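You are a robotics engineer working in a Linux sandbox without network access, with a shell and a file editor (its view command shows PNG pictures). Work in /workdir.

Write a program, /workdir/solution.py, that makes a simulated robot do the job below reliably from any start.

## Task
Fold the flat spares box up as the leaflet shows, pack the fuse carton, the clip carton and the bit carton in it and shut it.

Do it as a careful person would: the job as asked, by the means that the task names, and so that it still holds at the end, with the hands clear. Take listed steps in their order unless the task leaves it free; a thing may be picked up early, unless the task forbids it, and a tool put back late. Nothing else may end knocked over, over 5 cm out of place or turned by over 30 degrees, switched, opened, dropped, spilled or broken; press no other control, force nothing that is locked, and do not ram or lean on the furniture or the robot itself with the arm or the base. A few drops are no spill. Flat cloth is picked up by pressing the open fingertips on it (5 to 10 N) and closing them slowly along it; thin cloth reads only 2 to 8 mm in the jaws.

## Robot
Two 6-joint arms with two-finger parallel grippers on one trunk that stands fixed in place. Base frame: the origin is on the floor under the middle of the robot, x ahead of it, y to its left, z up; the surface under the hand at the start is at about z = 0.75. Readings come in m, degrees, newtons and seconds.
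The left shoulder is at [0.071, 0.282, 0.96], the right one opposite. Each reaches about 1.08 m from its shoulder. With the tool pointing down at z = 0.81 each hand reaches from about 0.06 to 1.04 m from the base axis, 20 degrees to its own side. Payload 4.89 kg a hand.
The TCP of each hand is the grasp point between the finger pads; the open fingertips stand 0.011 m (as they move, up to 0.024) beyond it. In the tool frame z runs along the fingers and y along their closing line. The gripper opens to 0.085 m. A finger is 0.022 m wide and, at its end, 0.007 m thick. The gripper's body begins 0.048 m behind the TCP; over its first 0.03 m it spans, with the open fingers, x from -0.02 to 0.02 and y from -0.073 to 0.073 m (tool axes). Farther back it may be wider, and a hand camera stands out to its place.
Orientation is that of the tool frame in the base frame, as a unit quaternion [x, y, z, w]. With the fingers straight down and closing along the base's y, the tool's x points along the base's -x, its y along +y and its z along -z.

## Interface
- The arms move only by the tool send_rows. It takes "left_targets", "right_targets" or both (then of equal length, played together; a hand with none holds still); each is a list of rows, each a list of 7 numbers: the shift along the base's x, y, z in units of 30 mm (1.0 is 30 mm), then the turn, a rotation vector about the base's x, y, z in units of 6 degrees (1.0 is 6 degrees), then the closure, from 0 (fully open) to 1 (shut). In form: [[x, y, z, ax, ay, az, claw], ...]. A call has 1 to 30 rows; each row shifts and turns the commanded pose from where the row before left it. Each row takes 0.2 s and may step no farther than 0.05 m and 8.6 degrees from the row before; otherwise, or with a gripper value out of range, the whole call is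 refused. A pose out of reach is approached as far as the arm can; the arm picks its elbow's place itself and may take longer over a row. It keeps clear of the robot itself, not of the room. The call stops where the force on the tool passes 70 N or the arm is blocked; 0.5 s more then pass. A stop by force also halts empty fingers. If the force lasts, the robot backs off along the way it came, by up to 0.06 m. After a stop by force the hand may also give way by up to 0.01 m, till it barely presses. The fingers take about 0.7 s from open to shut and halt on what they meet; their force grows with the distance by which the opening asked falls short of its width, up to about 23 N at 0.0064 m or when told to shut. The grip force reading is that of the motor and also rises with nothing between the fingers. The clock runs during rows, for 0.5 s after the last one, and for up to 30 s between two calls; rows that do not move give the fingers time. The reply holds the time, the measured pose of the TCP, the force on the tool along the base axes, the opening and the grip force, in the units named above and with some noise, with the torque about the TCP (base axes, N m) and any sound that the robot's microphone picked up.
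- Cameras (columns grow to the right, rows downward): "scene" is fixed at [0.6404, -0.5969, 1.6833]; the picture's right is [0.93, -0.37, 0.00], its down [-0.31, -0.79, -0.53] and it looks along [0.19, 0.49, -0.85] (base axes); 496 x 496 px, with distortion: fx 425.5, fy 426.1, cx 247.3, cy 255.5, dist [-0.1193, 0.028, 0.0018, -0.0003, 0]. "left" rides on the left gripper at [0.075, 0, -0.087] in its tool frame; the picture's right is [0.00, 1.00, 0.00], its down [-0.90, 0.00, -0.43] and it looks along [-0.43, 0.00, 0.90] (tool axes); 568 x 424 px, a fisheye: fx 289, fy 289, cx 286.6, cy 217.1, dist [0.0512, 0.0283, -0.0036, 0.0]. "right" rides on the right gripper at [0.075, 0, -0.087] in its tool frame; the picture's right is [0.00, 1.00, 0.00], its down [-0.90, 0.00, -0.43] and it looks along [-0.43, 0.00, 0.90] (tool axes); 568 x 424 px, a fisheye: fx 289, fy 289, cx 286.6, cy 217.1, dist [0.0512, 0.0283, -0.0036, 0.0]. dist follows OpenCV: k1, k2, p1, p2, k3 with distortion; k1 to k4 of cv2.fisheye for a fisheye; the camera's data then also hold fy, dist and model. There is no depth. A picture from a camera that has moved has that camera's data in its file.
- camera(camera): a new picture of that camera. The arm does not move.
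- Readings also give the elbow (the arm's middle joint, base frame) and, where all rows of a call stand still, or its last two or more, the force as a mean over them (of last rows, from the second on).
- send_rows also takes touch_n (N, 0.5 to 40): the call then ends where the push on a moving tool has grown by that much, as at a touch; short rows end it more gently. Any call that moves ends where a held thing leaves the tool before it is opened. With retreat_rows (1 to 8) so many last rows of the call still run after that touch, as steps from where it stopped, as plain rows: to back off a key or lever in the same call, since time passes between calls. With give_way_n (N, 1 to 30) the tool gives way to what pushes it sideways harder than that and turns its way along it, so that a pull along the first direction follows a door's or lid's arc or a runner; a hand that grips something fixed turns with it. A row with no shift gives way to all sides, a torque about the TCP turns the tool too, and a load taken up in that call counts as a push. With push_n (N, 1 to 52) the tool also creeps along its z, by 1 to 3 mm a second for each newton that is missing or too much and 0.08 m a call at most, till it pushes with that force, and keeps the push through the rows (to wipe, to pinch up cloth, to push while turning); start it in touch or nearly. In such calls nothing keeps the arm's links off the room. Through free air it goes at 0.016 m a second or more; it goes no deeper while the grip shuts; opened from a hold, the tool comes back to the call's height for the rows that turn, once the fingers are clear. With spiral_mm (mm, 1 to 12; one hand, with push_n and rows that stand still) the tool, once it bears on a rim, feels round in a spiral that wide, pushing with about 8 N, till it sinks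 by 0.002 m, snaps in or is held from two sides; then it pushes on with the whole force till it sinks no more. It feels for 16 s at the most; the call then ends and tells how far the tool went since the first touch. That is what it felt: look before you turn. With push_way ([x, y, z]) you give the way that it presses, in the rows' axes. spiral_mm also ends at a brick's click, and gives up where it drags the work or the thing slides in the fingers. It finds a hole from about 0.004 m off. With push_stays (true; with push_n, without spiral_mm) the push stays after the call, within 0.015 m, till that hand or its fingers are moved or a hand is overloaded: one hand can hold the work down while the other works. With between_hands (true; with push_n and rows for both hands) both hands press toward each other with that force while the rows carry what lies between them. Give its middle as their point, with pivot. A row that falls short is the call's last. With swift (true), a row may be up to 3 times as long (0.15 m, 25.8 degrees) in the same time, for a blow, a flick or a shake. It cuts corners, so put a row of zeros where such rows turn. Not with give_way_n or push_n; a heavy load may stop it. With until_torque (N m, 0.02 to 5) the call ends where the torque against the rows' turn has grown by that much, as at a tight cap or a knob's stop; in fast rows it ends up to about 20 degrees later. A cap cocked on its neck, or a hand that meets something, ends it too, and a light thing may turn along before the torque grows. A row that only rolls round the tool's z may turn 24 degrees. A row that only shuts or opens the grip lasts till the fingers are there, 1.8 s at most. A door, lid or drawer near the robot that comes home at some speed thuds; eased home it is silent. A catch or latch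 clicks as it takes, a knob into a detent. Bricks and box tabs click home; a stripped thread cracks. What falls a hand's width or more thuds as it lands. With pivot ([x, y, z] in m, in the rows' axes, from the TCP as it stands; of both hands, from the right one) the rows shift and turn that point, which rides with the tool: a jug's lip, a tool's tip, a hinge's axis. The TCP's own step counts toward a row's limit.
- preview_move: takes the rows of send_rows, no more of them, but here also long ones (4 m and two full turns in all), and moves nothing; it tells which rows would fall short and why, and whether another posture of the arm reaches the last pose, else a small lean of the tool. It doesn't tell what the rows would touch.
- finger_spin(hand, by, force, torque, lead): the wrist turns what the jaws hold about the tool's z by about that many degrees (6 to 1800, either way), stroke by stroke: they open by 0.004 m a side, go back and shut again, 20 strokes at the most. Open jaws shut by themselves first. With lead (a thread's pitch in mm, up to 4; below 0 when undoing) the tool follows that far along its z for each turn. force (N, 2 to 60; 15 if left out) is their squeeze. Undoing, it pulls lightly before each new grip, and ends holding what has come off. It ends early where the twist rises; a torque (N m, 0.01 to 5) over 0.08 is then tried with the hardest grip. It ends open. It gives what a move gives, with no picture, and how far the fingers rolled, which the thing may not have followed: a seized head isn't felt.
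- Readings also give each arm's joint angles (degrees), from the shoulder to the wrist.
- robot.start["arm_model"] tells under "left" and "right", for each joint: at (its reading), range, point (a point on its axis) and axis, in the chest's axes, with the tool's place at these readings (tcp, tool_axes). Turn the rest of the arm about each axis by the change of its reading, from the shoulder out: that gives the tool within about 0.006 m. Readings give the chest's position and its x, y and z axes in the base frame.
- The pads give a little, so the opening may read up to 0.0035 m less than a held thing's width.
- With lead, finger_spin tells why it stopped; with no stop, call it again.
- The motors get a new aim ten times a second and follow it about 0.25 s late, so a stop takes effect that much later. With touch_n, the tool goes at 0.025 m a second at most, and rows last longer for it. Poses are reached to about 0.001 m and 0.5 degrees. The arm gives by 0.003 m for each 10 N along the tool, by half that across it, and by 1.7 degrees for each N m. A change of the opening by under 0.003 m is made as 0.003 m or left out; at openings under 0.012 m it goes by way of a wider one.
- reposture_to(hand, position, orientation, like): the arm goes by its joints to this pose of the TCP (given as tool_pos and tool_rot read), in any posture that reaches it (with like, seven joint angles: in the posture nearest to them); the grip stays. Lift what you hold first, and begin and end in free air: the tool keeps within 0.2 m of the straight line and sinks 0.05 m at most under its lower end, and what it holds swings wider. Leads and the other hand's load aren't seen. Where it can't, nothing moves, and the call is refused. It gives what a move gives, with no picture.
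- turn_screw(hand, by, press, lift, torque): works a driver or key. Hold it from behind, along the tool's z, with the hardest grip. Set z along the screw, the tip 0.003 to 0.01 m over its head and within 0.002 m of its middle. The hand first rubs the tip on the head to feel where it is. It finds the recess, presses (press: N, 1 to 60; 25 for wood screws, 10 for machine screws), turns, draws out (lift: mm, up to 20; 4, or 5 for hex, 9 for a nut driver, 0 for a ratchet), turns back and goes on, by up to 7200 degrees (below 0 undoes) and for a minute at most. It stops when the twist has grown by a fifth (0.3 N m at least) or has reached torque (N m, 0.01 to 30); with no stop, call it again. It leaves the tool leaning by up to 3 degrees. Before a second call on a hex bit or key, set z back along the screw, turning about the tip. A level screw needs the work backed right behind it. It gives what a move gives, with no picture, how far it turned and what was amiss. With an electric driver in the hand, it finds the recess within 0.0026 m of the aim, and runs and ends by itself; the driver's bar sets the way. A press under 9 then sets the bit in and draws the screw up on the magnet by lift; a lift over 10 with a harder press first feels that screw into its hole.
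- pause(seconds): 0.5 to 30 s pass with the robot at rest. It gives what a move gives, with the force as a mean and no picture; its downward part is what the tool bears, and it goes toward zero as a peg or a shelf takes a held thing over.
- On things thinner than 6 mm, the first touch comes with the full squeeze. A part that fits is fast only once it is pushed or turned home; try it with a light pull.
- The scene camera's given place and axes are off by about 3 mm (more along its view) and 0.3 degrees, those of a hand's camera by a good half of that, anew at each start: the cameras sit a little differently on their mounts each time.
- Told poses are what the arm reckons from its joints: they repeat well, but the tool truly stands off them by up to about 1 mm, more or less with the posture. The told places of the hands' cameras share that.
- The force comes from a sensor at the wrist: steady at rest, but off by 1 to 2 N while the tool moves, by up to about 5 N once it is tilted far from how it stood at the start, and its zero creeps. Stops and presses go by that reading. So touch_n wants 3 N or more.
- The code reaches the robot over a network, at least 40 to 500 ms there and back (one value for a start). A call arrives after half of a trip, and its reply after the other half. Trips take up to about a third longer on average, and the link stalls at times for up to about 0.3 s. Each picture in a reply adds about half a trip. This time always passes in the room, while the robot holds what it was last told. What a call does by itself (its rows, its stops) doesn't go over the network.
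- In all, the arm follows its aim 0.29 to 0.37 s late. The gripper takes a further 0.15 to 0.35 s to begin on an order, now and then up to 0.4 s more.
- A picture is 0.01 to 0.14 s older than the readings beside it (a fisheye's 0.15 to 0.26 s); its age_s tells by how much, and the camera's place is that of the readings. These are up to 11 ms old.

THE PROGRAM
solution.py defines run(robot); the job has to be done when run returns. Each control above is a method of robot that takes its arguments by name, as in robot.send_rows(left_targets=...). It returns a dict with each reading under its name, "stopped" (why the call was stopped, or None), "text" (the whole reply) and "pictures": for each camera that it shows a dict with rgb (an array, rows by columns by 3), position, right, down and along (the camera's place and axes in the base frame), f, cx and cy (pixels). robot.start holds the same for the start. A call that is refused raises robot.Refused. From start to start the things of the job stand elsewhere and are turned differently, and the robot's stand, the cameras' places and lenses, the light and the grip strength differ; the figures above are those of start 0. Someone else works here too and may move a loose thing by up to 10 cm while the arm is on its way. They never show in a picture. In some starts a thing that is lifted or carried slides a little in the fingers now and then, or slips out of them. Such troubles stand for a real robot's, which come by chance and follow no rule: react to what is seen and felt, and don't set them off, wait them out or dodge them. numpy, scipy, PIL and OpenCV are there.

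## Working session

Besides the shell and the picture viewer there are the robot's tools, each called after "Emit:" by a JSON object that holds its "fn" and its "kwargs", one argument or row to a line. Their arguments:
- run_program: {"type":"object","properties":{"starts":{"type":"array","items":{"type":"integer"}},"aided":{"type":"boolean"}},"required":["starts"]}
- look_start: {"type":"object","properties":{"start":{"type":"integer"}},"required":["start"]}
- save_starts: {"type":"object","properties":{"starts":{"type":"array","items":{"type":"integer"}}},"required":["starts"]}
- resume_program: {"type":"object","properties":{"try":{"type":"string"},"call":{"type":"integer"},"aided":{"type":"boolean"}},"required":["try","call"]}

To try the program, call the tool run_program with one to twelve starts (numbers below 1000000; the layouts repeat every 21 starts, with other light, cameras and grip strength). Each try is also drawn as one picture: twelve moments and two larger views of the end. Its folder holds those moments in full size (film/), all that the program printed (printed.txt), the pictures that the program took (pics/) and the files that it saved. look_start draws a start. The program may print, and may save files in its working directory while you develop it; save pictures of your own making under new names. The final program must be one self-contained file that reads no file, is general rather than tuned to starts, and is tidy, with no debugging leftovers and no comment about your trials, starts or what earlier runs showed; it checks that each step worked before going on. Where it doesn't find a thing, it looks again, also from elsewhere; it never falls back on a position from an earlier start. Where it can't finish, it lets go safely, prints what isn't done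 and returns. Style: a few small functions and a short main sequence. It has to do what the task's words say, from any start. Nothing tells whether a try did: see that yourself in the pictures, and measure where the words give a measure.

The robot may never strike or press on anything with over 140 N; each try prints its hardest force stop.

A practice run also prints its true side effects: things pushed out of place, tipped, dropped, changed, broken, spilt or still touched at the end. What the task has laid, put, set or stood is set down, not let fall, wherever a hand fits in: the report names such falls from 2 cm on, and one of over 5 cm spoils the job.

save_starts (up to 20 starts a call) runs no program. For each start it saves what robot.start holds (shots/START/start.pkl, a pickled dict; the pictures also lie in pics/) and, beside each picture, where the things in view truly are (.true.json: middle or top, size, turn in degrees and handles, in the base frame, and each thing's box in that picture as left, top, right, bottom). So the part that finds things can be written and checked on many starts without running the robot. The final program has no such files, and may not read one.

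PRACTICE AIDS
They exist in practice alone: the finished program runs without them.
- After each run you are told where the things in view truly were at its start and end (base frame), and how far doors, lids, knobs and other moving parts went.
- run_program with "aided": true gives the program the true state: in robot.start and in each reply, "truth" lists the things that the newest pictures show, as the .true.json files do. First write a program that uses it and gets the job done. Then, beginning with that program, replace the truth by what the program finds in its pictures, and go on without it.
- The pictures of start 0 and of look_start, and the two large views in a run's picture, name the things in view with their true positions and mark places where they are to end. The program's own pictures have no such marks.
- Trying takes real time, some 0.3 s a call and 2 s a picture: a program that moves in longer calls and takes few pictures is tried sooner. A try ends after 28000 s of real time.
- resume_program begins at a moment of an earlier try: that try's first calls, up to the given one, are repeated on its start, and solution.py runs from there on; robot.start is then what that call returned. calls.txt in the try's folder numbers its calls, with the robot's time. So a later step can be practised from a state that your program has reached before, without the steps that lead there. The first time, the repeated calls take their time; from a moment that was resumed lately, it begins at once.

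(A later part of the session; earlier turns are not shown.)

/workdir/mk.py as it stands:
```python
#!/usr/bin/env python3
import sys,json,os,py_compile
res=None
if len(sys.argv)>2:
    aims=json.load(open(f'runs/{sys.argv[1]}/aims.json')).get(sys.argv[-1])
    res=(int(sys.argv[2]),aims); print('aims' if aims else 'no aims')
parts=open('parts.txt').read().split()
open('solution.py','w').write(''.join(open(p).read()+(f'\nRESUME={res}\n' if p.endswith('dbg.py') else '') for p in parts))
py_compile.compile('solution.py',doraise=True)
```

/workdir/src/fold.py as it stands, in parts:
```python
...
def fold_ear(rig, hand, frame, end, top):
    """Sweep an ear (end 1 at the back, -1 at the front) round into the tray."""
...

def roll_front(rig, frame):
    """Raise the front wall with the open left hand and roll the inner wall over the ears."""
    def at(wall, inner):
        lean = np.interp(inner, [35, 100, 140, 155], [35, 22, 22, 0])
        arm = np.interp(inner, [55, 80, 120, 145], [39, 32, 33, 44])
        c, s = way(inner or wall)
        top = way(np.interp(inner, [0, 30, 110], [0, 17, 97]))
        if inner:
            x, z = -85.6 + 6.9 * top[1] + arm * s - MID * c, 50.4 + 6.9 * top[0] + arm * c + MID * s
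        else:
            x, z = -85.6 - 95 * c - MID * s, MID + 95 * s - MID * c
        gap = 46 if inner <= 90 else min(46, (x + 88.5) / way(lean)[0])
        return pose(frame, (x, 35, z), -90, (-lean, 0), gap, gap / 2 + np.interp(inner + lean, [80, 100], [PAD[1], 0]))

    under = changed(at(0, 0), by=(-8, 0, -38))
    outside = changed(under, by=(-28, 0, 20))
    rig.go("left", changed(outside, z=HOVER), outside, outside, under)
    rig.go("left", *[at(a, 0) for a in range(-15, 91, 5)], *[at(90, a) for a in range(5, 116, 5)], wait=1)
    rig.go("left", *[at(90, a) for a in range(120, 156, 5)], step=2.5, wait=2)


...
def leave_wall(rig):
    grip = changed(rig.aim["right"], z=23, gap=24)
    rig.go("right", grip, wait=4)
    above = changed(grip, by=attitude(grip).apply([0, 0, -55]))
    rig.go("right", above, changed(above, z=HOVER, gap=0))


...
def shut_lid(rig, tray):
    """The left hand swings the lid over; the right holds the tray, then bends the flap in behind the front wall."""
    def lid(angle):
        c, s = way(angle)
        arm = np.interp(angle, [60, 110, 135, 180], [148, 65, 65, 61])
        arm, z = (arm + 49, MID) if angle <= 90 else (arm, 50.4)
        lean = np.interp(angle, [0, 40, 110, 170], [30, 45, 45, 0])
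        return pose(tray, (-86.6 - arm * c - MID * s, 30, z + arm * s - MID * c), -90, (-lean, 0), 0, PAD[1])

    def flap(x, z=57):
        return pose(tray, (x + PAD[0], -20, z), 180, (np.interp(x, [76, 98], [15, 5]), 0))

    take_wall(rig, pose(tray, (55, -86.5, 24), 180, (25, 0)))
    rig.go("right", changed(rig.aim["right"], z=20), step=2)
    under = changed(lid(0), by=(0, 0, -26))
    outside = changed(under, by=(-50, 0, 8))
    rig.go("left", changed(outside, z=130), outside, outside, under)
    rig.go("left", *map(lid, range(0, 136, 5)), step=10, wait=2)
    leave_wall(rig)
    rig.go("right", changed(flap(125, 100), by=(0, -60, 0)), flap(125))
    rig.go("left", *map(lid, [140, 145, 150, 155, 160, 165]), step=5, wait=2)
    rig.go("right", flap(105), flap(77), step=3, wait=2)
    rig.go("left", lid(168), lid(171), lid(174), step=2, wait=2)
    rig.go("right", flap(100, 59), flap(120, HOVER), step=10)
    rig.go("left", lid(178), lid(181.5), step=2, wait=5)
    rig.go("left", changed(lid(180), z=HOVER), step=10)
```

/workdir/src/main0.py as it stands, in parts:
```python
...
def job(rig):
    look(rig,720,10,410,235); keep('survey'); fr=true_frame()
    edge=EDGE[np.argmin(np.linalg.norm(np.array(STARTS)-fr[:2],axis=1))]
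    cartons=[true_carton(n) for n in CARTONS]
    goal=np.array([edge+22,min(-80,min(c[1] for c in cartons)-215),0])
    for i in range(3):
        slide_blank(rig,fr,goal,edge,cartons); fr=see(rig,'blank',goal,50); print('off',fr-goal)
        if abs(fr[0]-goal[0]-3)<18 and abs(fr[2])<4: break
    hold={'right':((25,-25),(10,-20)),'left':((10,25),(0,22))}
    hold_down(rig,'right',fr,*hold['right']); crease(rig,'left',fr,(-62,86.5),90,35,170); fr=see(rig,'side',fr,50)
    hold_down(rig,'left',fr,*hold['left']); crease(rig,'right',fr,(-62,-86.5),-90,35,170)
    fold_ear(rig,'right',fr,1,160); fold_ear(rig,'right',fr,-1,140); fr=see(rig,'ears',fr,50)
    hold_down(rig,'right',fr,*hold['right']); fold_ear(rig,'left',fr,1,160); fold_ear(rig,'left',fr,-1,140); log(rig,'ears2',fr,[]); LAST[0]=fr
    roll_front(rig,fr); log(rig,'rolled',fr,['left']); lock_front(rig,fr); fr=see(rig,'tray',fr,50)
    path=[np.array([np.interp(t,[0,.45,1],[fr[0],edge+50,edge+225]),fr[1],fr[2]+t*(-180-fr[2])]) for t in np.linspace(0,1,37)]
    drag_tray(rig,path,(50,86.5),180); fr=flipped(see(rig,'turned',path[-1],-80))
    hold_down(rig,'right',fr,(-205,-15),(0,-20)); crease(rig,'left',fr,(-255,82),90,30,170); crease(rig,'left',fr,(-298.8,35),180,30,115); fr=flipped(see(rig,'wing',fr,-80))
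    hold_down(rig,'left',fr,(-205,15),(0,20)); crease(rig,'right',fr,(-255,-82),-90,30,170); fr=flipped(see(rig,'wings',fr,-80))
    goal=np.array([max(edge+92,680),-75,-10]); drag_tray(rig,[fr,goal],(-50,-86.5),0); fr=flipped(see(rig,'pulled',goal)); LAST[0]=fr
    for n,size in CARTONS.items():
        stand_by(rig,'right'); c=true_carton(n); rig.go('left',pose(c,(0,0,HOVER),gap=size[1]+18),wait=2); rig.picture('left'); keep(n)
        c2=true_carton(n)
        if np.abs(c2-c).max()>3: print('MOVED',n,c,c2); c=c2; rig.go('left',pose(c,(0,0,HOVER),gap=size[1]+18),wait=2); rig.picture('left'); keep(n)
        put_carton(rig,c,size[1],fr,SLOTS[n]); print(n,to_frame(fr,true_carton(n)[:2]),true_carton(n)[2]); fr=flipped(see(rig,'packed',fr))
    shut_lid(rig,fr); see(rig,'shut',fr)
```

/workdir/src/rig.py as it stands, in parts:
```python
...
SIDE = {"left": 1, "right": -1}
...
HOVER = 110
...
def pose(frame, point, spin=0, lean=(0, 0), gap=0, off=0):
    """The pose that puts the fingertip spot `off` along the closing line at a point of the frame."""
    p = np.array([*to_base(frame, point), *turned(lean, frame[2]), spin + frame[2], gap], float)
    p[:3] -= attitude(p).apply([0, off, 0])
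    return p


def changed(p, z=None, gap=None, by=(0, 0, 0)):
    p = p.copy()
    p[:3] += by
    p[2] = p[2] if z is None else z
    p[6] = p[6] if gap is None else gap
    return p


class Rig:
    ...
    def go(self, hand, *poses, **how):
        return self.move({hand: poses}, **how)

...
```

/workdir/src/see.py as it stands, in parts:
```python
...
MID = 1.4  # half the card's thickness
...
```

Emit:
{"fn": "run_program", "kwargs": {
  "starts": [0,6,11,15,19,9],
  "aided": true
}}

```text
start 0: the program ran to its end; ended at 383 s after 153 calls; force stops 0; side effects: none; picture: runs/038_start0/film.png
truly, at the start (base frame, m): flat spares box middle [0.644, -0.203, 0.751], turned -26.0 degrees; fuse carton middle [0.633, 0.207, 0.769], turned -74.0 degrees; flat spares box inside top [0.644, -0.201, 0.753], turned -26.0 degrees; clip carton middle [0.71, 0.235, 0.769], turned -70.0 degrees; bit carton middle [0.787, 0.264, 0.768], turned -66.0 degrees; spares board middle [0.71, 0.235, 0.754], turned -70.0 degrees; flat spares box left front ear middle [0.494, -0.255, 0.751], turned to -0.0 degrees (shut 90.0, open 0.0); flat spares box left side middle [0.544, -0.154, 0.751], turned to 0.0 degrees (shut 90.0, open 0.0); flat spares box front wall middle [0.594, -0.303, 0.751], turned to -0.0 degrees (shut 90.0, open 0.0); steel parts dish middle [0.68, 0.54, 0.762], turned -90.0 degrees; flat spares box wall top middle [0.582, -0.328, 0.751], turned to -0.0 degrees (shut 90.0, open 0.0); flat spares box inner wall middle [0.57, -0.352, 0.751], turned to -0.0 degrees (shut 90.0, open 0.0); flat spares box left back ear middle [0.593, -0.055, 0.751], turned to 0.0 degrees (shut 90.0, open 0.0); flat spares box back wall middle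 [0.693, -0.103, 0.751], turned to -0.0 degrees (shut 90.0, open 0.0); flat spares box right front ear middle [0.693, -0.353, 0.751], turned to -0.0 degrees (shut 90.0, open 0.0); flat spares box right side middle [0.743, -0.252, 0.751], turned to 0.0 degrees (shut 90.0, open 0.0)
truly, at the end (base frame, m): flat spares box middle [0.68, -0.075, 0.751], turned 80.0 degrees; fuse carton middle [0.695, -0.114, 0.763], turned -100.0 degrees; flat spares box inside top [0.679, -0.075, 0.753], turned 80.0 degrees; clip carton middle [0.639, -0.067, 0.763], turned -101.0 degrees; bit carton middle [0.707, -0.044, 0.762], turned -100.0 degrees; flat spares box left side middle [0.666, -0.161, 0.776], turned to 90.0 degrees (shut 90.0, open 0.0); flat spares box wall top middle [0.763, -0.089, 0.801], turned to 83.9 degrees (shut 90.0, open 0.0); flat spares box inner wall middle [0.759, -0.089, 0.777], turned to 95.2 degrees (shut 90.0, open 0.0); flat spares box front wall middle [0.766, -0.09, 0.776], turned to 89.5 degrees (shut 90.0, open 0.0); flat spares box left back ear middle [0.588, -0.119, 0.776], turned to 89.8 degrees (shut 90.0, open 0.0); flat spares box right side middle [0.695, 0.01, 0.776], turned to 90.1 degrees (shut 90.0, open 0.0); flat spares box back wall middle [0.571, -0.057, 0.752], turned to 0.1 degrees (shut 90.0, open 0.0); flat spares box right back ear middle [0.608, -0.003, 0.776], turned to 89.9 degrees (shut 90.0, open 0.0); flat spares box left lid wing middle [0.45, -0.117, 0.77], turned to 97.3 degrees (shut 90.0, open 0.0); spares board middle [0.71, 0.235, 0.754], turned -70.0 degrees; flat spares box lid middle [0.466, -0.039, 0.751], turned to -0.1 degrees (shut 90.0, open 0.0)
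truly, parts that move: flat spares box left front ear turns from 90 (shut) to 0 (open) degrees: -0 at the start, -66.7 to 139.1 on the way, 89.6 at the end; flat spares box left side turns from 90 (shut) to 0 (open) degrees: 0 at the start, 0 to 157.3 on the way, 90 at the end; flat spares box front wall turns from 90 (shut) to 0 (open) degrees: -0 at the start, -1.3 to 90.7 on the way, 89.5 at the end; flat spares box wall top turns from 90 (shut) to 0 (open) degrees: -0 at the start, -0.1 to 97.2 on the way, 83.9 at the end; flat spares box inner wall turns from 90 (shut) to 0 (open) degrees: -0 at the start, -0 to 101.4 on the way, 95.2 at the end; flat spares box left back ear turns from 90 (shut) to 0 (open) degrees: 0 at the start, -66.7 to 157.8 on the way, 89.8 at the end; flat spares box back wall turns from 90 (shut) to 0 (open) degrees: -0 at the start, -1.5 to 0.2 on the way, 0.1 at the end; flat spares box right front ear turns from 90 (shut) to 0 (open) degrees: -0 at the start, -71.3 to 138.1 on the way, 89.6 at the end
off [5. 2. 1.]
clip [-41.    1.9] -100.0
fuse [ 21.5 -35.8] -100.0
bit [21.  36.2] -100.0
FAILED the fingers have missed the side wall
152 fail    l[-29.6 167.4 230.3]g0 f[ 0.5 -0.8  0.6] r[ 56.2 -86.6  26.1]g25 f[-0.1  1.1 -0.9] box(0,0,0,h-180,t0) L=90 R=90 lf=90 rf=90 lb=90 rb=90 F=90 T=84 I=95 lw=97

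start 6: the program ran to its end; ended at 417 s after 162 calls; force stops 0; side effects: none; picture: runs/038_start6/film.png
truly, at the start (base frame, m): flat spares box middle [0.76, -0.192, 0.751], turned 27.0 degrees; fuse carton middle [0.78, 0.204, 0.769], turned -4.0 degrees; flat spares box inside top [0.759, -0.191, 0.753], turned 27.0 degrees; clip carton middle [0.78, 0.286, 0.769], turned 0.0 degrees; bit carton middle [0.779, 0.368, 0.768], turned 4.0 degrees; flat spares box left back ear middle [0.611, -0.144, 0.751], turned to 0.0 degrees (shut 90.0, open 0.0); flat spares box left side middle [0.661, -0.243, 0.751], turned to 0.0 degrees (shut 90.0, open 0.0); flat spares box back wall middle [0.709, -0.093, 0.751], turned to -0.0 degrees (shut 90.0, open 0.0); flat spares box left lid wing middle [0.57, -0.042, 0.751], turned to 0.0 degrees (shut 90.0, open 0.0); flat spares box left front ear middle [0.713, -0.343, 0.751], turned to -0.0 degrees (shut 90.0, open 0.0); flat spares box lid middle [0.661, 0.001, 0.751], turned to -0.0 degrees (shut 90.0, open 0.0); flat spares box front wall middle [0.811, -0.291, 0.751], turned to -0.0 degrees (shut 90.0, open 0.0); flat spares box right back ear middle [0.808, -0.043, 0.751], turned to 0.0 degrees (shut 90.0, open 0.0); flat spares box right side middle [0.859, -0.141, 0.751], turned to 0.0 degrees (shut 90.0, open 0.0); flat spares box wall top middle [0.824, -0.316, 0.751], turned to -0.0 degrees (shut 90.0, open 0.0); flat spares box inner wall middle [0.836, -0.34, 0.751], turned to 0.0 degrees (shut 90.0, open 0.0)
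truly, at the end (base frame, m): flat spares box middle [0.699, -0.075, 0.752], turned 80.0 degrees; fuse carton middle [0.713, -0.114, 0.763], turned -99.0 degrees; flat spares box inside top [0.697, -0.074, 0.753], turned 80.0 degrees; clip carton middle [0.656, -0.067, 0.764], turned -100.0 degrees; bit carton middle [0.726, -0.043, 0.763], turned -100.0 degrees; flat spares box wall top middle [0.781, -0.089, 0.801], turned to 86.9 degrees (shut 90.0, open 0.0); flat spares box left side middle [0.684, -0.16, 0.776], turned to 90.1 degrees (shut 90.0, open 0.0); flat spares box inner wall middle [0.777, -0.088, 0.777], turned to 92.3 degrees (shut 90.0, open 0.0); flat spares box front wall middle [0.784, -0.09, 0.776], turned to 89.4 degrees (shut 90.0, open 0.0); flat spares box left back ear middle [0.607, -0.119, 0.776], turned to 90.1 degrees (shut 90.0, open 0.0); flat spares box right side middle [0.713, 0.01, 0.776], turned to 90.1 degrees (shut 90.0, open 0.0); flat spares box back wall middle [0.589, -0.056, 0.751], turned to -0.7 degrees (shut 90.0, open 0.0); flat spares box right back ear middle [0.627, -0.003, 0.776], turned to 89.9 degrees (shut 90.0, open 0.0); flat spares box left lid wing middle [0.467, -0.116, 0.766], turned to 95.9 degrees (shut 90.0, open 0.0); flat spares box right lid wing middle [0.494, 0.042, 0.766], turned to 93.8 degrees (shut 90.0, open 0.0); flat spares box lid middle [0.485, -0.038, 0.747], turned to -1.9 degrees (shut 90.0, open 0.0)
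truly, parts that move: flat spares box left back ear turns from 90 (shut) to 0 (open) degrees: 0 at the start, -67.4 to 158 on the way, 90.1 at the end; flat spares box left side turns from 90 (shut) to 0 (open) degrees: 0 at the start, 0 to 157.5 on the way, 90.1 at the end; flat spares box back wall turns from 90 (shut) to 0 (open) degrees: -0 at the start, -1.6 to 0.1 on the way, -0.7 at the end; flat spares box left lid wing turns from 90 (shut) to 0 (open) degrees: 0 at the start, 0 to 163.2 on the way, 95.9 at the end; flat spares box left front ear turns from 90 (shut) to 0 (open) degrees: -0 at the start, -67.5 to 138.2 on the way, 89.6 at the end; flat spares box lid turns from 90 (shut) to 0 (open) degrees: -0 at the start, -1.9 to 0.1 on the way, -1.9 at the end; flat spares box front wall turns from 90 (shut) to 0 (open) degrees: -0 at the start, -1.1 to 90.7 on the way, 89.4 at the end; flat spares box right back ear turns from 90 (shut) to 0 (open) degrees: 0 at the start, -69.2 to 158.8 on the way, 89.9 at the end
off [-6. 10.  4.]
off [ 0.  6. -1.]
clip [-42.6  -0.4] -100.0
fuse [ 20.6 -36. ] -100.0
bit [21.  36.2] -100.0
FAILED the fingers have missed the side wall
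161 fail    l[-29.4 165.9 230.5]g0 f[ 0.3 -0.1 -0.5] r[ 70.8 -87.6  56.4]g23 f[-0.2 -1.2 -0.4] box(1,-1,1,h-180,t0) L=90 R=90 lf=90 rf=90 lb=90 rb=90 F=89 T=87 I=92 lw=96

start 11: the program ran to its end; ended at 399 s after 152 calls; force stops 0; side effects: spares box roll is still touched; picture: runs/038_start11/film.png
truly, at the start (base frame, m): flat spares box middle [0.781, -0.181, 0.751], turned -11.0 degrees; fuse carton middle [0.783, 0.231, 0.769], turned -66.0 degrees; flat spares box inside top [0.782, -0.179, 0.753], turned -11.0 degrees; clip carton middle [0.856, 0.27, 0.769], turned -62.0 degrees; bit carton middle [0.928, 0.308, 0.768], turned -58.0 degrees; flat spares box left front ear middle [0.651, -0.27, 0.751], turned to -0.0 degrees (shut 90.0, open 0.0); spares board middle [0.856, 0.27, 0.754], turned -62.0 degrees; flat spares box wall top middle [0.755, -0.317, 0.751], turned to -0.0 degrees (shut 90.0, open 0.0); flat spares box inner wall middle [0.75, -0.344, 0.751], turned to -0.0 degrees (shut 90.0, open 0.0); flat spares box front wall middle [0.76, -0.29, 0.751], turned to -0.0 degrees (shut 90.0, open 0.0); flat spares box left side middle [0.672, -0.16, 0.751], turned to 0.0 degrees (shut 90.0, open 0.0); steel parts dish middle [0.83, 0.59, 0.762], turned -90.0 degrees; flat spares box right front ear middle [0.869, -0.312, 0.751], turned to -0.0 degrees (shut 90.0, open 0.0); flat spares box lid flap middle [0.841, 0.132, 0.751], turned to 0.0 degrees (shut 90.0, open 0.0); flat spares box left lid wing middle [0.723, 0.055, 0.751], turned to 0.0 degrees (shut 90.0, open 0.0); flat spares box right side middle [0.89, -0.202, 0.751], turned to 0.0 degrees (shut 90.0, open 0.0)
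truly, at the end (base frame, m): flat spares box middle [0.741, -0.075, 0.752], turned 80.0 degrees; fuse carton middle [0.755, -0.114, 0.763], turned -100.0 degrees; flat spares box inside top [0.739, -0.075, 0.753], turned 80.0 degrees; clip carton middle [0.699, -0.067, 0.764], turned -102.0 degrees; bit carton middle [0.768, -0.043, 0.763], turned -100.0 degrees; flat spares box wall top middle [0.823, -0.09, 0.801], turned to 86.6 degrees (shut 90.0, open 0.0); flat spares box left side middle [0.727, -0.161, 0.776], turned to 90.1 degrees (shut 90.0, open 0.0); flat spares box inner wall middle [0.82, -0.089, 0.777], turned to 92.5 degrees (shut 90.0, open 0.0); flat spares box front wall middle [0.827, -0.09, 0.776], turned to 89.4 degrees (shut 90.0, open 0.0); flat spares box left back ear middle [0.649, -0.12, 0.776], turned to 90.3 degrees (shut 90.0, open 0.0); flat spares box right side middle [0.756, 0.01, 0.776], turned to 90.1 degrees (shut 90.0, open 0.0); flat spares box back wall middle [0.631, -0.057, 0.751], turned to -0.3 degrees (shut 90.0, open 0.0); flat spares box right back ear middle [0.669, -0.003, 0.776], turned to 89.9 degrees (shut 90.0, open 0.0); flat spares box left lid wing middle [0.51, -0.117, 0.767], turned to 97.1 degrees (shut 90.0, open 0.0); flat spares box right lid wing middle [0.537, 0.041, 0.767], turned to 94.5 degrees (shut 90.0, open 0.0); flat spares box lid middle [0.527, -0.039, 0.748], turned to -1.8 degrees (shut 90.0, open 0.0)
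truly, parts that move: flat spares box left front ear turns from 90 (shut) to 0 (open) degrees: -0 at the start, -64.6 to 138.9 on the way, 89.6 at the end; flat spares box wall top turns from 90 (shut) to 0 (open) degrees: -0 at the start, -0 to 97.4 on the way, 86.6 at the end; flat spares box inner wall turns from 90 (shut) to 0 (open) degrees: -0 at the start, -0 to 109.7 on the way, 92.5 at the end; flat spares box front wall turns from 90 (shut) to 0 (open) degrees: -0 at the start, -1.2 to 90.8 on the way, 89.4 at the end; flat spares box left side turns from 90 (shut) to 0 (open) degrees: 0 at the start, 0 to 156.6 on the way, 90.1 at the end; flat spares box right front ear turns from 90 (shut) to 0 (open) degrees: -0 at the start, -70.1 to 137.6 on the way, 89.6 at the end; flat spares box lid flap turns from 90 (shut) to 0 (open) degrees: 0 at the start, 0 to 105.2 on the way, 60.4 at the end; flat spares box left lid wing turns from 90 (shut) to 0 (open) degrees: 0 at the start, 0 to 165.1 on the way, 97.1 at the end
off [4. 1. 1.]
clip [-41.6  -0.2] -99.0
fuse [ 19.6 -36.2] -100.0
bit [20. 36.] -100.0
FAILED the fingers have missed the side wall
151 fail    l[-32.1 167.4 229.6]g0 f[ 0.2 -0.5  0.1] r[ 71.1 -86.4  57.7]g23 f[ 0.  -1.2  1.8] box(-1,-0,1,h-180,t0) L=90 R=90 lf=90 rf=90 lb=90 rb=90 F=89 T=87 I=92 lw=97

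start 15: the program ran to its end; ended at 398 s after 153 calls; force stops 0; side effects: none; picture: runs/038_start15/film.png
truly, at the start (base frame, m): flat spares box middle [0.837, -0.13, 0.751], turned 25.0 degrees; fuse carton middle [0.878, 0.335, 0.769], turned 101.0 degrees; flat spares box inside top [0.836, -0.128, 0.753], turned 25.0 degrees; clip carton middle [0.799, 0.314, 0.769], turned 105.0 degrees; bit carton middle [0.719, 0.292, 0.768], turned 109.0 degrees; flat spares box left back ear middle [0.689, -0.077, 0.751], turned to 0.0 degrees (shut 90.0, open 0.0); flat spares box left lid wing middle [0.651, 0.027, 0.751], turned to 0.0 degrees (shut 90.0, open 0.0); flat spares box left side middle [0.736, -0.177, 0.751], turned to 0.0 degrees (shut 90.0, open 0.0); flat spares box back wall middle [0.789, -0.029, 0.751], turned to -0.0 degrees (shut 90.0, open 0.0); flat spares box lid middle [0.744, 0.067, 0.751], turned to -0.0 degrees (shut 90.0, open 0.0); spares board middle [0.799, 0.314, 0.754], turned 105.0 degrees; flat spares box lid flap middle [0.701, 0.159, 0.751], turned to 0.0 degrees (shut 90.0, open 0.0); flat spares box left front ear middle [0.784, -0.279, 0.751], turned to -0.0 degrees (shut 90.0, open 0.0)
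truly, at the end (base frame, m): flat spares box middle [0.748, -0.075, 0.752], turned 80.0 degrees; fuse carton middle [0.762, -0.114, 0.763], turned 80.0 degrees; flat spares box inside top [0.746, -0.075, 0.753], turned 80.0 degrees; clip carton middle [0.706, -0.068, 0.764], turned 78.0 degrees; bit carton middle [0.775, -0.043, 0.763], turned 80.0 degrees; flat spares box wall top middle [0.83, -0.089, 0.801], turned to 87.7 degrees (shut 90.0, open 0.0); flat spares box left side middle [0.733, -0.16, 0.776], turned to 90.1 degrees (shut 90.0, open 0.0); flat spares box inner wall middle [0.826, -0.089, 0.777], turned to 91.5 degrees (shut 90.0, open 0.0); flat spares box front wall middle [0.833, -0.09, 0.776], turned to 89.4 degrees (shut 90.0, open 0.0); flat spares box left back ear middle [0.656, -0.119, 0.776], turned to 90.0 degrees (shut 90.0, open 0.0); flat spares box right side middle [0.763, 0.01, 0.776], turned to 90.2 degrees (shut 90.0, open 0.0); flat spares box back wall middle [0.638, -0.056, 0.751], turned to -0.2 degrees (shut 90.0, open 0.0); flat spares box right back ear middle [0.676, -0.003, 0.776], turned to 89.7 degrees (shut 90.0, open 0.0); flat spares box left lid wing middle [0.516, -0.116, 0.768], turned to 96.9 degrees (shut 90.0, open 0.0); flat spares box right lid wing middle [0.544, 0.042, 0.768], turned to 95.7 degrees (shut 90.0, open 0.0); big cross-head screwdriver middle [0.945, -0.475, 0.76], turned -72.0 degrees
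truly, parts that move: flat spares box left back ear turns from 90 (shut) to 0 (open) degrees: 0 at the start, -58.1 to 157.4 on the way, 90 at the end; flat spares box left lid wing turns from 90 (shut) to 0 (open) degrees: 0 at the start, 0 to 164.5 on the way, 96.9 at the end; flat spares box left side turns from 90 (shut) to 0 (open) degrees: 0 at the start, 0 to 154.6 on the way, 90.1 at the end; flat spares box back wall turns from 90 (shut) to 0 (open) degrees: -0 at the start, -1.5 to 0.3 on the way, -0.2 at the end; flat spares box lid turns from 90 (shut) to 0 (open) degrees: -0 at the start, -1.7 to 0.1 on the way, -1.7 at the end; flat spares box lid flap turns from 90 (shut) to 0 (open) degrees: 0 at the start, 0 to 106.5 on the way, 60.7 at the end; flat spares box left front ear turns from 90 (shut) to 0 (open) degrees: -0 at the start, -58.1 to 139.2 on the way, 89.6 at the end; flat spares box right front ear turns from 90 (shut) to 0 (open) degrees: -0 at the start, -68.9 to 138.6 on the way, 89.6 at the end
off [4. 2. 1.]
clip [-41.4  -1.2] -100.0
fuse [ 20.6 -36. ] -100.0
bit [21.2 35.2] -100.0
FAILED the fingers have missed the side wall
152 fail    l[-38.  166.4 229.3]g0 f[ 0.  -0.6  0.2] r[ 69.6 -86.6  56.8]g24 f[-1.5  2.7  0.7] box(0,0,1,h-180,t0) L=90 R=90 lf=90 rf=90 lb=90 rb=90 F=89 T=88 I=92 lw=97

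start 19: the program ran to its end; ended at 206 s after 77 calls; force stops 0; side effects: spares box is still touched; picture: runs/038_start19/film.png
truly, at the start (base frame, m): flat spares box middle [0.765, -0.051, 0.751], turned 143.0 degrees; fuse carton middle [0.682, 0.278, 0.769], turned -123.0 degrees; flat spares box inside top [0.764, -0.053, 0.753], turned 143.0 degrees; clip carton middle [0.754, 0.239, 0.769], turned -119.0 degrees; bit carton middle [0.826, 0.2, 0.768], turned -115.0 degrees; flat spares box right back ear middle [0.61, -0.074, 0.751], turned to 0.0 degrees (shut 90.0, open 0.0); flat spares box right lid wing middle [0.552, -0.168, 0.751], turned to 0.0 degrees (shut 90.0, open 0.0); spares board middle [0.754, 0.239, 0.754], turned -119.0 degrees; flat spares box back wall middle [0.699, -0.141, 0.751], turned to -0.0 degrees (shut 90.0, open 0.0); flat spares box lid middle [0.635, -0.226, 0.751], turned to -0.0 degrees (shut 90.0, open 0.0); flat spares box right side middle [0.676, 0.015, 0.751], turned to 0.0 degrees (shut 90.0, open 0.0); flat spares box lid flap middle [0.575, -0.307, 0.751], turned to 0.0 degrees (shut 90.0, open 0.0); flat spares box left back ear middle [0.788, -0.206, 0.751], turned to 0.0 degrees (shut 90.0, open 0.0); flat spares box left lid wing middle [0.715, -0.288, 0.751], turned to 0.0 degrees (shut 90.0, open 0.0); flat spares box right front ear middle [0.743, 0.105, 0.751], turned to -0.0 degrees (shut 90.0, open 0.0); flat spares box left side middle [0.854, -0.117, 0.751], turned to -0.0 degrees (shut 90.0, open 0.0)
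truly, at the end (base frame, m): flat spares box middle [0.632, -0.083, 0.751], turned -90.0 degrees; fuse carton middle [0.682, 0.278, 0.769], turned -123.0 degrees; flat spares box inside top [0.633, -0.083, 0.753], turned -90.0 degrees; clip carton middle [0.754, 0.239, 0.769], turned -119.0 degrees; bit carton middle [0.826, 0.2, 0.768], turned -115.0 degrees; flat spares box right back ear middle [0.714, -0.143, 0.776], turned to 90.3 degrees (shut 90.0, open 0.0); flat spares box right side middle [0.631, -0.17, 0.776], turned to 88.9 degrees (shut 90.0, open 0.0); flat spares box inner wall middle [0.524, -0.082, 0.804], turned to 70.7 degrees (shut 90.0, open 0.0); flat spares box back wall middle [0.743, -0.084, 0.751], turned to 0.1 degrees (shut 90.0, open 0.0); flat spares box left back ear middle [0.715, -0.024, 0.776], turned to 89.9 degrees (shut 90.0, open 0.0); flat spares box left front ear middle [0.546, -0.024, 0.777], turned to 85.0 degrees (shut 90.0, open 0.0); flat spares box wall top middle [0.506, -0.082, 0.786], turned to 30.6 degrees (shut 90.0, open 0.0); flat spares box right front ear middle [0.545, -0.14, 0.776], turned to 85.0 degrees (shut 90.0, open 0.0); flat spares box left side middle [0.632, 0.004, 0.776], turned to 88.8 degrees (shut 90.0, open 0.0); flat spares box front wall middle [0.526, -0.082, 0.767], turned to 39.9 degrees (shut 90.0, open 0.0); flat spares box lid middle [0.849, -0.085, 0.752], turned to -0.1 degrees (shut 90.0, open 0.0)
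truly, parts that move: flat spares box right back ear turns from 90 (shut) to 0 (open) degrees: 0 at the start, -68.9 to 158.4 on the way, 90.3 at the end; flat spares box right lid wing turns from 90 (shut) to 0 (open) degrees: 0 at the start, 0 to 0.1 on the way, 0.1 at the end; flat spares box back wall turns from 90 (shut) to 0 (open) degrees: -0 at the start, -1.1 to 0.1 on the way, 0.1 at the end; flat spares box lid turns from 90 (shut) to 0 (open) degrees: -0 at the start, -0.2 to 0.1 on the way, -0.1 at the end; flat spares box right side turns from 90 (shut) to 0 (open) degrees: 0 at the start, 0 to 157.9 on the way, 88.9 at the end; flat spares box lid flap turns from 90 (shut) to 0 (open) degrees: 0 at the start, 0 to 0 on the way, 0 at the end; flat spares box left back ear turns from 90 (shut) to 0 (open) degrees: 0 at the start, -65.5 to 157.6 on the way, 89.9 at the end; flat spares box left lid wing turns from 90 (shut) to 0 (open) degrees: 0 at the start, 0 to 0.1 on the way, 0.1 at the end
off [134.   7. -79.]
off [ 5. -2. -1.]
FAILED the front wall has not locked
 76 fail    l[-82.2  35.1 110.1]g0 f[ 0.  -0.1 -0.3] r[ 26.8 -25.    5.8]g0 f[-1.7  0.7 21.4] box(2,-1,0,h1,t0) L=89 R=89 lf=85 rf=85 lb=90 rb=90 F=40 T=31 I=71

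start 9: the program ran to its end; ended at 393 s after 152 calls; force stops 0; side effects: none; picture: runs/038_start9/film.png
truly, at the start (base frame, m): flat spares box middle [0.776, -0.04, 0.751], turned -150.0 degrees; fuse carton middle [0.856, 0.242, 0.769], turned 60.0 degrees; flat spares box inside top [0.777, -0.042, 0.753], turned -150.0 degrees; clip carton middle [0.783, 0.278, 0.769], turned 64.0 degrees; bit carton middle [0.709, 0.314, 0.768], turned 68.0 degrees; spares board middle [0.783, 0.278, 0.754], turned 64.0 degrees; flat spares box right side middle [0.68, -0.096, 0.751], turned to 0.0 degrees (shut 90.0, open 0.0); flat spares box right front ear middle [0.624, 0.002, 0.751], turned to -0.0 degrees (shut 90.0, open 0.0); steel parts dish middle [0.78, 0.59, 0.762], turned -90.0 degrees; flat spares box right back ear middle [0.735, -0.192, 0.751], turned to 0.0 degrees (shut 90.0, open 0.0); flat spares box inner wall middle [0.693, 0.104, 0.751], turned to 0.0 degrees (shut 90.0, open 0.0); flat spares box front wall middle [0.721, 0.056, 0.751], turned to -0.0 degrees (shut 90.0, open 0.0); flat spares box right lid wing middle [0.799, -0.282, 0.751], turned to 0.0 degrees (shut 90.0, open 0.0); flat spares box wall top middle [0.707, 0.08, 0.751], turned to 0.0 degrees (shut 90.0, open 0.0); flat spares box back wall middle [0.832, -0.137, 0.751], turned to 0.0 degrees (shut 90.0, open 0.0); flat spares box left front ear middle [0.816, 0.112, 0.751], turned to -0.0 degrees (shut 90.0, open 0.0)
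truly, at the end (base frame, m): flat spares box middle [0.694, -0.075, 0.752], turned 80.0 degrees; fuse carton middle [0.706, -0.114, 0.763], turned 80.0 degrees; flat spares box inside top [0.692, -0.075, 0.753], turned 80.0 degrees; clip carton middle [0.651, -0.067, 0.764], turned 78.0 degrees; bit carton middle [0.719, -0.043, 0.763], turned 80.0 degrees; flat spares box wall top middle [0.776, -0.09, 0.801], turned to 83.6 degrees (shut 90.0, open 0.0); flat spares box left side middle [0.679, -0.161, 0.776], turned to 90.1 degrees (shut 90.0, open 0.0); flat spares box inner wall middle [0.772, -0.089, 0.777], turned to 95.5 degrees (shut 90.0, open 0.0); flat spares box front wall middle [0.779, -0.09, 0.776], turned to 89.5 degrees (shut 90.0, open 0.0); flat spares box left back ear middle [0.602, -0.119, 0.776], turned to 90.7 degrees (shut 90.0, open 0.0); flat spares box right side middle [0.708, 0.01, 0.776], turned to 90.2 degrees (shut 90.0, open 0.0); flat spares box back wall middle [0.584, -0.056, 0.751], turned to -0.3 degrees (shut 90.0, open 0.0); flat spares box right back ear middle [0.621, -0.003, 0.776], turned to 89.7 degrees (shut 90.0, open 0.0); flat spares box left lid wing middle [0.462, -0.116, 0.767], turned to 96.7 degrees (shut 90.0, open 0.0); flat spares box right lid wing middle [0.489, 0.041, 0.767], turned to 97.2 degrees (shut 90.0, open 0.0); flat spares box lid middle [0.479, -0.038, 0.748], turned to -1.7 degrees (shut 90.0, open 0.0)
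truly, parts that move: flat spares box right side turns from 90 (shut) to 0 (open) degrees: 0 at the start, 0 to 157.8 on the way, 90.2 at the end; flat spares box right front ear turns from 90 (shut) to 0 (open) degrees: -0 at the start, -68.5 to 139.7 on the way, 89.6 at the end; flat spares box right back ear turns from 90 (shut) to 0 (open) degrees: 0 at the start, -68.4 to 157.4 on the way, 89.7 at the end; flat spares box inner wall turns from 90 (shut) to 0 (open) degrees: 0 at the start, 0 to 110 on the way, 95.5 at the end; flat spares box front wall turns from 90 (shut) to 0 (open) degrees: -0 at the start, -1.3 to 90.7 on the way, 89.5 at the end; flat spares box right lid wing turns from 90 (shut) to 0 (open) degrees: 0 at the start, 0 to 165.1 on the way, 97.2 at the end; flat spares box wall top turns from 90 (shut) to 0 (open) degrees: 0 at the start, -0.1 to 97.3 on the way, 83.6 at the end; flat spares box back wall turns from 90 (shut) to 0 (open) degrees: 0 at the start, -1.6 to 0.1 on the way, -0.3 at the end
off [ 4. -1. -1.]
clip [-41.8   0.8] -100.0
fuse [ 18.4 -35.3] -100.0
bit [20. 36.] -100.0
FAILED the fingers have missed the side wall
151 fail    l[-29.3 167.1 230.1]g0 f[ 0.7 -0.4  0.3] r[ 70.4 -87.4  56.3]g25 f[-0.7  0.3  1. ] box(1,0,1,h-180,t0) L=90 R=90 lf=90 rf=90 lb=91 rb=90 F=90 T=84 I=96 lw=97
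```

```bash
cd /workdir; tail -22 runs/038_start19/long.txt | cut -c1-220; echo; tail -5 runs/038_start0/long.txt | cut -c1-250;  tail -5 runs/038_start11/long.txt | cut -c1-250; grep -n "take\|(55" runs/032_start2/solution.py runs/028_start2/solution.py | head -20
```

```text
 59 ears2   box(1,-1,0,h0,t0) L=86 R=86 lf=80 rf=78 lb=90 rb=90
 60         l[-212.1   34.8  -58.6]g46 f[0.3 0.1 1.4] r[ 26.  -25.2   6. ]g0 f[-1.4  0.5 19.7] box(1,-1,0,h0,t0) L=86 R=86 lf=80 rf=78 lb=90 rb=90
 61         l[-84.2  35.1  70.8]g46 f[-2.8 -0.   3.9] r[ 26.4 -25.2   6. ]g0 f[ 0.2  0.4 18.6] box(1,-1,0,h0,t0) L=83 R=83 lf=92 rf=92 lb=90 rb=90 F=91 T=22 I=13
 62         l[-68.5  34.3  30.1]g44 f[0.3 0.5 6.3] r[ 26.4 -25.3   6. ]g0 f[-0.1  0.4 18.8] box(1,-1,0,h0,t0) L=84 R=84 lf=94 rf=94 lb=90 rb=90 F=91 T=51 I=66
   !63 stopped in row 14 (left hand): the held thing left the tool; the commanded pose is now the measured one
 63         l[-72.9  35.2  12. ]g30 f[ 1.  -0.3  0.8] r[ 26.2 -25.2   6.6]g0 f[-1.1  0.4  3.2] box(1,-1,0,h0,t0) L=87 R=87 lf=89 rf=90 lb=90 rb=90 F=89 T=53 I=100
 64         l[-73.2  34.6  11.1]g30 f[2.2 0.7 0.8] r[ 26.2 -25.3   5.7]g0 f[-4.2 -2.  22.4] box(1,-1,0,h0,t0) L=87 R=87 lf=89 rf=89 lb=90 rb=90 F=89 T=52 I=101
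 64 rolled  l[-73.2  34.6  11.1]g30 f[2.2 0.7 0.8] box(1,-1,0,h0,t0) L=87 R=87 lf=89 rf=89 lb=90 rb=90 F=89 T=52 I=101
 65         l[-73.5  34.4  10.5]g28 f[-0.1 -0.3  3.1] r[ 26.4 -25.3   5.6]g0 f[-3.6 -1.3 22. ] box(1,-1,0,h0,t0) L=87 R=87 lf=90 rf=90 lb=90 rb=90 F=89 T=52 I=103
 66         l[-75.4  34.4  10.2]g24 f[0.5 0.4 2.1] r[ 26.5 -25.3   5.7]g0 f[-3.3 -1.9 22. ] box(1,-1,0,h0,t0) L=87 R=87 lf=90 rf=90 lb=90 rb=90 F=89 T=52 I=108
   !67 stopped in row 5 (left hand): the held thing left the tool; the commanded pose is now the measured one
 67         l[-77.6  34.8  11.5]g20 f[ 0.8 -0.3  0.2] r[ 26.4 -25.2   6.6]g0 f[-0.3 -0.1  3.2] box(1,-1,0,h0,t0) L=87 R=87 lf=90 rf=90 lb=90 rb=90 F=90 T=52 I=113
 68         l[-77.7  34.8  11.2]g19 f[ 1.5 -1.2 -0.6] r[ 26.6 -25.1   5.8]g0 f[-4.1 -1.2 21.7] box(1,-1,0,h0,t0) L=87 R=87 lf=90 rf=90 lb=90 rb=90 F=90 T=52 I=113
 69         l[-80.   34.9  12.2]g14 f[ 2.1 -0.4 -1. ] r[ 26.6 -25.    5.8]g0 f[-3.9 -0.9 22. ] box(1,-1,0,h0,t0) L=88 R=88 lf=90 rf=90 lb=90 rb=90 F=90 T=52 I=119
 70         l[-81.5  35.2  13.4]g12 f[ 3.9 -0.  -1.6] r[ 26.6 -25.    5.8]g0 f[-4.  -1.2 21.7] box(1,-1,0,h0,t0) L=88 R=88 lf=90 rf=90 lb=90 rb=90 F=90 T=55 I=121
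 71         l[-82.5  35.   13.3]g9 f[ 0.6 -0.6 -4.1] r[ 26.7 -25.    5.8]g0 f[-3.9 -1.  21.4] box(2,-1,0,h0,t0) L=88 R=88 lf=90 rf=90 lb=90 rb=90 F=91 T=58 I=121
 72         l[-82.3  35.   14.5]g30 f[ 1.7 -0.9  1.9] r[ 26.7 -25.    5.8]g0 f[-3.2 -0.7 21.2] box(2,-1,0,h0,t0) L=88 R=88 lf=90 rf=90 lb=90 rb=90 F=89 T=49 I=113
 73         l[-82.3  34.6  71. ]g0 f[ 0.2 -0.6  0.2] r[ 26.7 -24.9   5.8]g0 f[-2.1  0.8 21.8] box(1,-1,0,h1,t0) L=88 R=88 lf=84 rf=84 lb=90 rb=90 F=44 T=31 I=71
 74         l[-82.3  34.6  54.3]g0 f[ 1.1 -1.   2.5] r[ 26.7 -24.9   5.8]g0 f[-2.2  1.  22. ] box(1,-1,0,h1,t0) L=88 R=88 lf=82 rf=82 lb=90 rb=90 F=32 T=34 I=90
 75         l[-80.9  34.7  52. ]g0 f[ 0.8  0.6 13. ] r[ 26.8 -25.1   5.8]g0 f[-1.5  0.6 21.1] box(2,-1,0,h1,t0) L=89 R=89 lf=84 rf=84 lb=90 rb=90 F=33 T=35 I=91
 76         l[-82.2  35.1 110.1]g0 f[ 0.  -0.1 -0.3] r[ 26.8 -25.    5.8]g0 f[-1.7  0.7 21.4] box(2,-1,0,h1,t0) L=89 R=89 lf=85 rf=85 lb=90 rb=90 F=40 T=31 I=71
 76 fail    l[-82.2  35.1 110.1]g0 f[ 0.  -0.1 -0.3] r[ 26.8 -25.    5.8]g0 f[-1.7  0.7 21.4] box(2,-1,0,h1,t0) L=89 R=89 lf=85 rf=85 lb=90 rb=90 F=40 T=31 I=71

150 packed  box(680,-75,0,h170,t0) L=90 R=90 lf=90 rf=90 lb=90 rb=90 F=90 T=82 I=98
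151         l[-29.6 167.5 230.3]g0 f[ 0.5 -0.5  0.5] r[ 72.8 -86.5  62.5]g25 f[ 0.9  0.9 -1.5] box(0,0,0,h-180,t0) L=90 R=90 lf=90 rf=90 lb=90 rb=90 F=90 T=82 I=98
   !152 stopped in row 2 (right hand): the force on the tool changed by as much as was asked; the commanded pose now lies on the row's line, as far along as the tool got
152         l[-29.6 167.4 230.3]g0 f[ 0.5 -0.8  0.6] r[ 56.2 -86.6  26.1]g25 f[-0.1  1.1 -0.9] box(0,0,0,h-180,t0) L=90 R=90 lf=90 rf=90 lb=90 rb=90 F=90 T=84 I=95 lw=97
152 fail    l[-29.6 167.4 230.3]g0 f[ 0.5 -0.8  0.6] r[ 56.2 -86.6  26.1]g25 f[-0.1  1.1 -0.9] box(0,0,0,h-180,t0) L=90 R=90 lf=90 rf=90 lb=90 rb=90 F=90 T=84 I=95 lw=97
149 packed  box(742,-75,0,h170,t0) L=90 R=90 lf=90 rf=90 lb=90 rb=90 F=90 T=81 I=98 rw=94
150         l[-31.9 167.4 229.5]g0 f[-0.1 -0.4  0.3] r[ 73.  -86.9  61.7]g23 f[ 0.2 -0.8  0.2] box(0,0,0,h-180,t0) L=90 R=90 lf=90 rf=90 lb=90 rb=90 F=90 T=81 I=98 lw=97
   !151 stopped in row 1 (right hand): the force on the tool changed by as much as was asked; the commanded pose now lies on the row's line, as far along as the tool got
151         l[-32.1 167.4 229.6]g0 f[ 0.2 -0.5  0.1] r[ 71.1 -86.4  57.7]g23 f[ 0.  -1.2  1.8] box(-1,-0,1,h-180,t0) L=90 R=90 lf=90 rf=90 lb=90 rb=90 F=89 T=87 I=92 lw=97
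151 fail    l[-32.1 167.4 229.6]g0 f[ 0.2 -0.5  0.1] r[ 71.1 -86.4  57.7]g23 f[ 0.  -1.2  1.8] box(-1,-0,1,h-180,t0) L=90 R=90 lf=90 rf=90 lb=90 rb=90 F=89 T=87 I=92 lw=97
runs/032_start2/solution.py:214:    g.move(**{hand:[at(a) for a in (120,105,90,75,55)]+[at(55,110)]}); log(g,'ear rest',fr,[])
runs/032_start2/solution.py:262:    g.move(**{hand:[at(55,110),at(55)]})
runs/032_start2/solution.py:297:    grip=lambda z,gap: pose(fr,(55,-86.5,z),180,(25,0),gap)
runs/028_start2/solution.py:214:    g.move(**{hand:[at(a) for a in (120,105,90,75,55)]+[at(55,110)]}); log(g,'ear rest',fr,[])
runs/028_start2/solution.py:262:    g.move(**{hand:[at(55,110),at(55)]})
runs/028_start2/solution.py:291:    grip=lambda f,z,gap: pose(f,(55,-86.5,z),180,gap=gap)
```

```bash
cd /workdir && python3 -c "
from PIL import Image
import glob,numpy as np
f=sorted(glob.glob('runs/036_start15/pics/*left.png'))[-4:]
print(f)
a=[np.array(Image.open(x).convert('RGB'))[130:,100:500] for x in f]
im=np.vstack([np.hstack(a[:2]),np.hstack(a[2:])])
Image.fromarray((255*(im/255)**.6).astype('uint8')).resize((1400,1030),Image.LANCZOS).save('v/a.png')
"; sed -n 292,312p runs/032_start2/solution.py
```

```text
['runs/036_start15/pics/097_left.png', 'runs/036_start15/pics/103_left.png', 'runs/036_start15/pics/108_left.png', 'runs/036_start15/pics/111_left.png']
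    p=pose(fr,(-86.6-r*c-1.4*n,y,z+r*n-1.4*c),-90,(-lean,0))
    return changed(p,by=-attitude(p).apply([0,7.5,0]))

def run(robot):
    g=Rig(Spy(robot)); g.picture('scene'); fr=flip(true_frame())
    grip=lambda z,gap: pose(fr,(55,-86.5,z),180,(25,0),gap)
    g.move(right=[grip(120,24),changed(grip(22,24),by=(15,0,45)),grip(24,24)]); g.move(right=grip(24,0),wait=4); g.move(right=grip(20,0),step=2); log(g,'grip',fr,['right'])
    P=lambda a: lid_pose(fr,a)
    under=changed(P(0),by=(0,0,-26)); outside=changed(under,by=(-48,0,8))
    g.move(left=[changed(outside,z=130),outside,outside,under])
    last=-5
    for a in (135,):
        g.move(left=[P(b) for b in range(last+5,a+1,5)],step=10,wait=2); last=a; log(g,f'a{a}',fr)
    T=lambda x,z=57: pose(fr,(x+11,-20,z),180,(float(np.interp(x,[72,95],[20,5])),0))
    g.move(right=grip(22,24),wait=4); g.move(right=[changed(grip(22,24),by=(25,0,50)),pose(fr,(135,-86,85),180,(20,0),0),T(120)]); log(g,'let go',fr)
    g.move(left=[P(b) for b in (140,145,150,155,160,164)],step=5,wait=2); log(g,'a164',fr)
    for x in (95,84,72):
        g.move(right=T(x),step=3,wait=2); log(g,f'x{x}',fr)
    g.move(left=[P(b) for b in (167,170,174)],step=2,wait=2); log(g,'a174',fr)
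    g.move(right=[T(95,59),T(120,110)],step=10); log(g,'away',fr)
    for a in (180,183):
```

View /workdir/v/a.png

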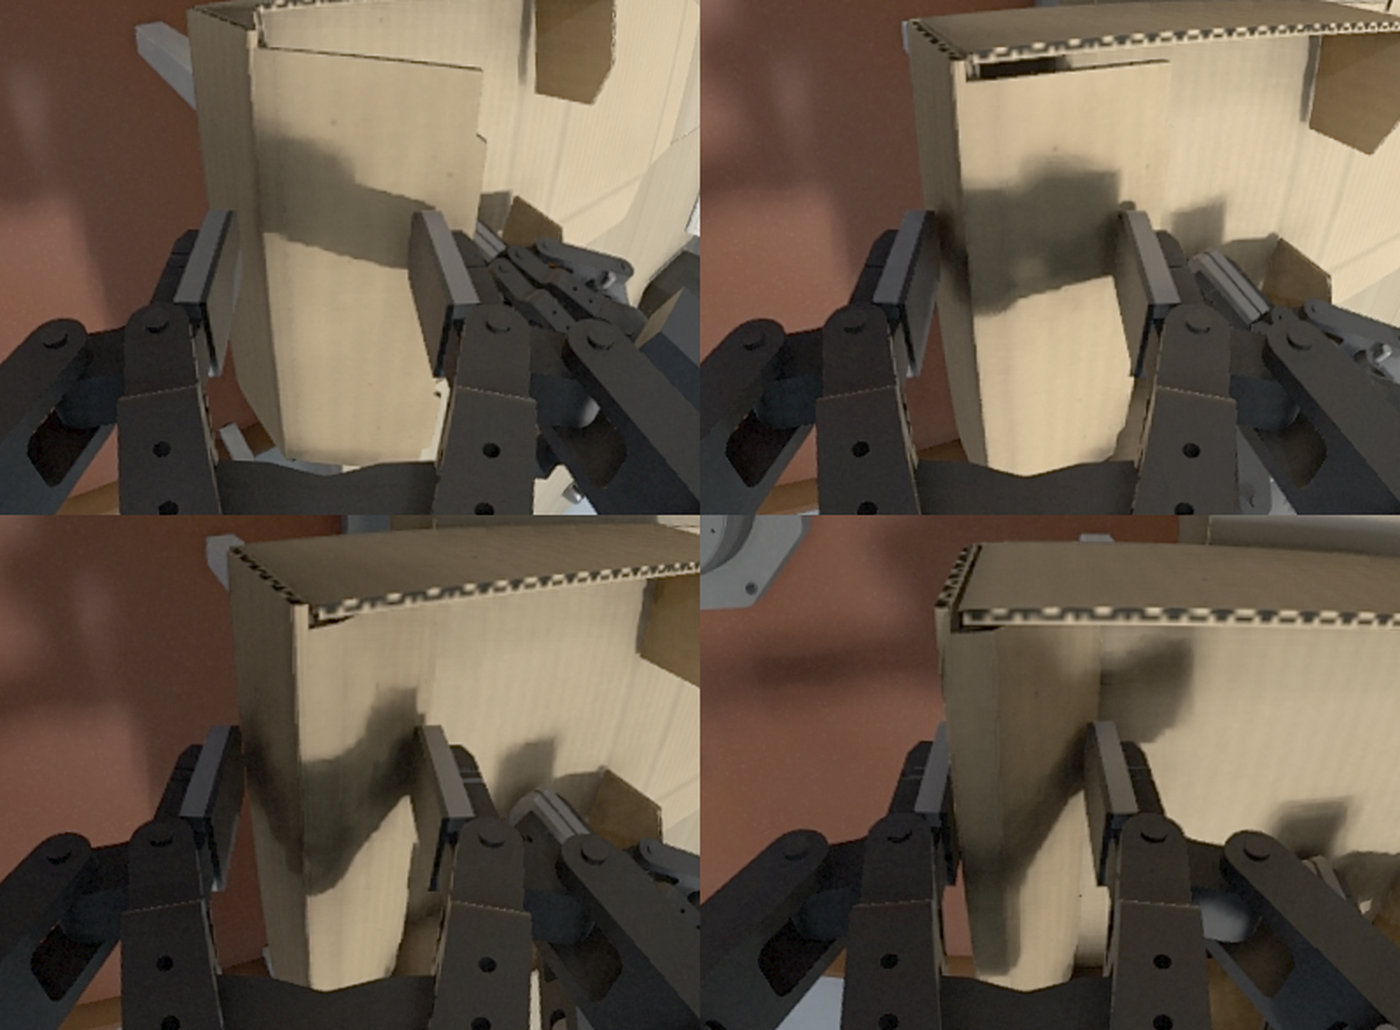

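```bash
cd /workdir && python3 - <<'E'
s=open('src/fold.py').read()
s=s.replace('''def roll_front(rig, frame):''','''def seat_ear(rig, hand, frame):
    """Press a front ear down, which draws its side upright, so that the wall top can pass over it."""
    top = pose(frame, (-83, 58 * SIDE[hand], 60), -90 * SIDE[hand])
    rig.go(hand, changed(top, z=80), top)
    rig.go(hand, changed(top, z=46), step=3, wait=2)
    rig.go(hand, changed(top, z=HOVER))


def roll_front(rig, frame):''')
s=s.replace("np.interp(inner, [55, 80, 120, 145], [39, 32, 33, 44])","np.interp(inner, [55, 80, 115, 145], [36, 29, 31, 44])")
s=s.replace("x, z = -85.6 - 95 * c - MID * s, MID + 95 * s - MID * c","x, z = -85.6 - 92 * c - MID * s, MID + 92 * s - MID * c")
s=s.replace("""pose(tray, (55, -86.5, 24), 180, (25, 0)))
    rig.go("right", changed(rig.aim["right"], z=20), step=2)""","""pose(tray, (51, -86.5, 26), 180, (25, 0)))
    rig.go("right", changed(rig.aim["right"], z=22), step=2)""")
s=s.replace("""*map(lid, range(0, 136, 5)), step=10, wait=2)""","""*map(lid, range(3, 134, 5)), step=10, wait=2)""")
s=s.replace("""changed(rig.aim["right"], z=23, gap=24)""","""changed(rig.aim["right"], z=25, gap=24)""")
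open('src/fold.py','w').write(s)
s=open('src/main0.py').read()
s=s.replace("fold_ear(rig,'right',fr,-1,140);","fold_ear(rig,'right',fr,-1,150); seat_ear(rig,'right',fr);")
s=s.replace("fold_ear(rig,'left',fr,-1,140);","fold_ear(rig,'left',fr,-1,150); seat_ear(rig,'left',fr);")
open('src/main0.py','w').write(s)
E
./mk.py
```

```text
(no output)
```

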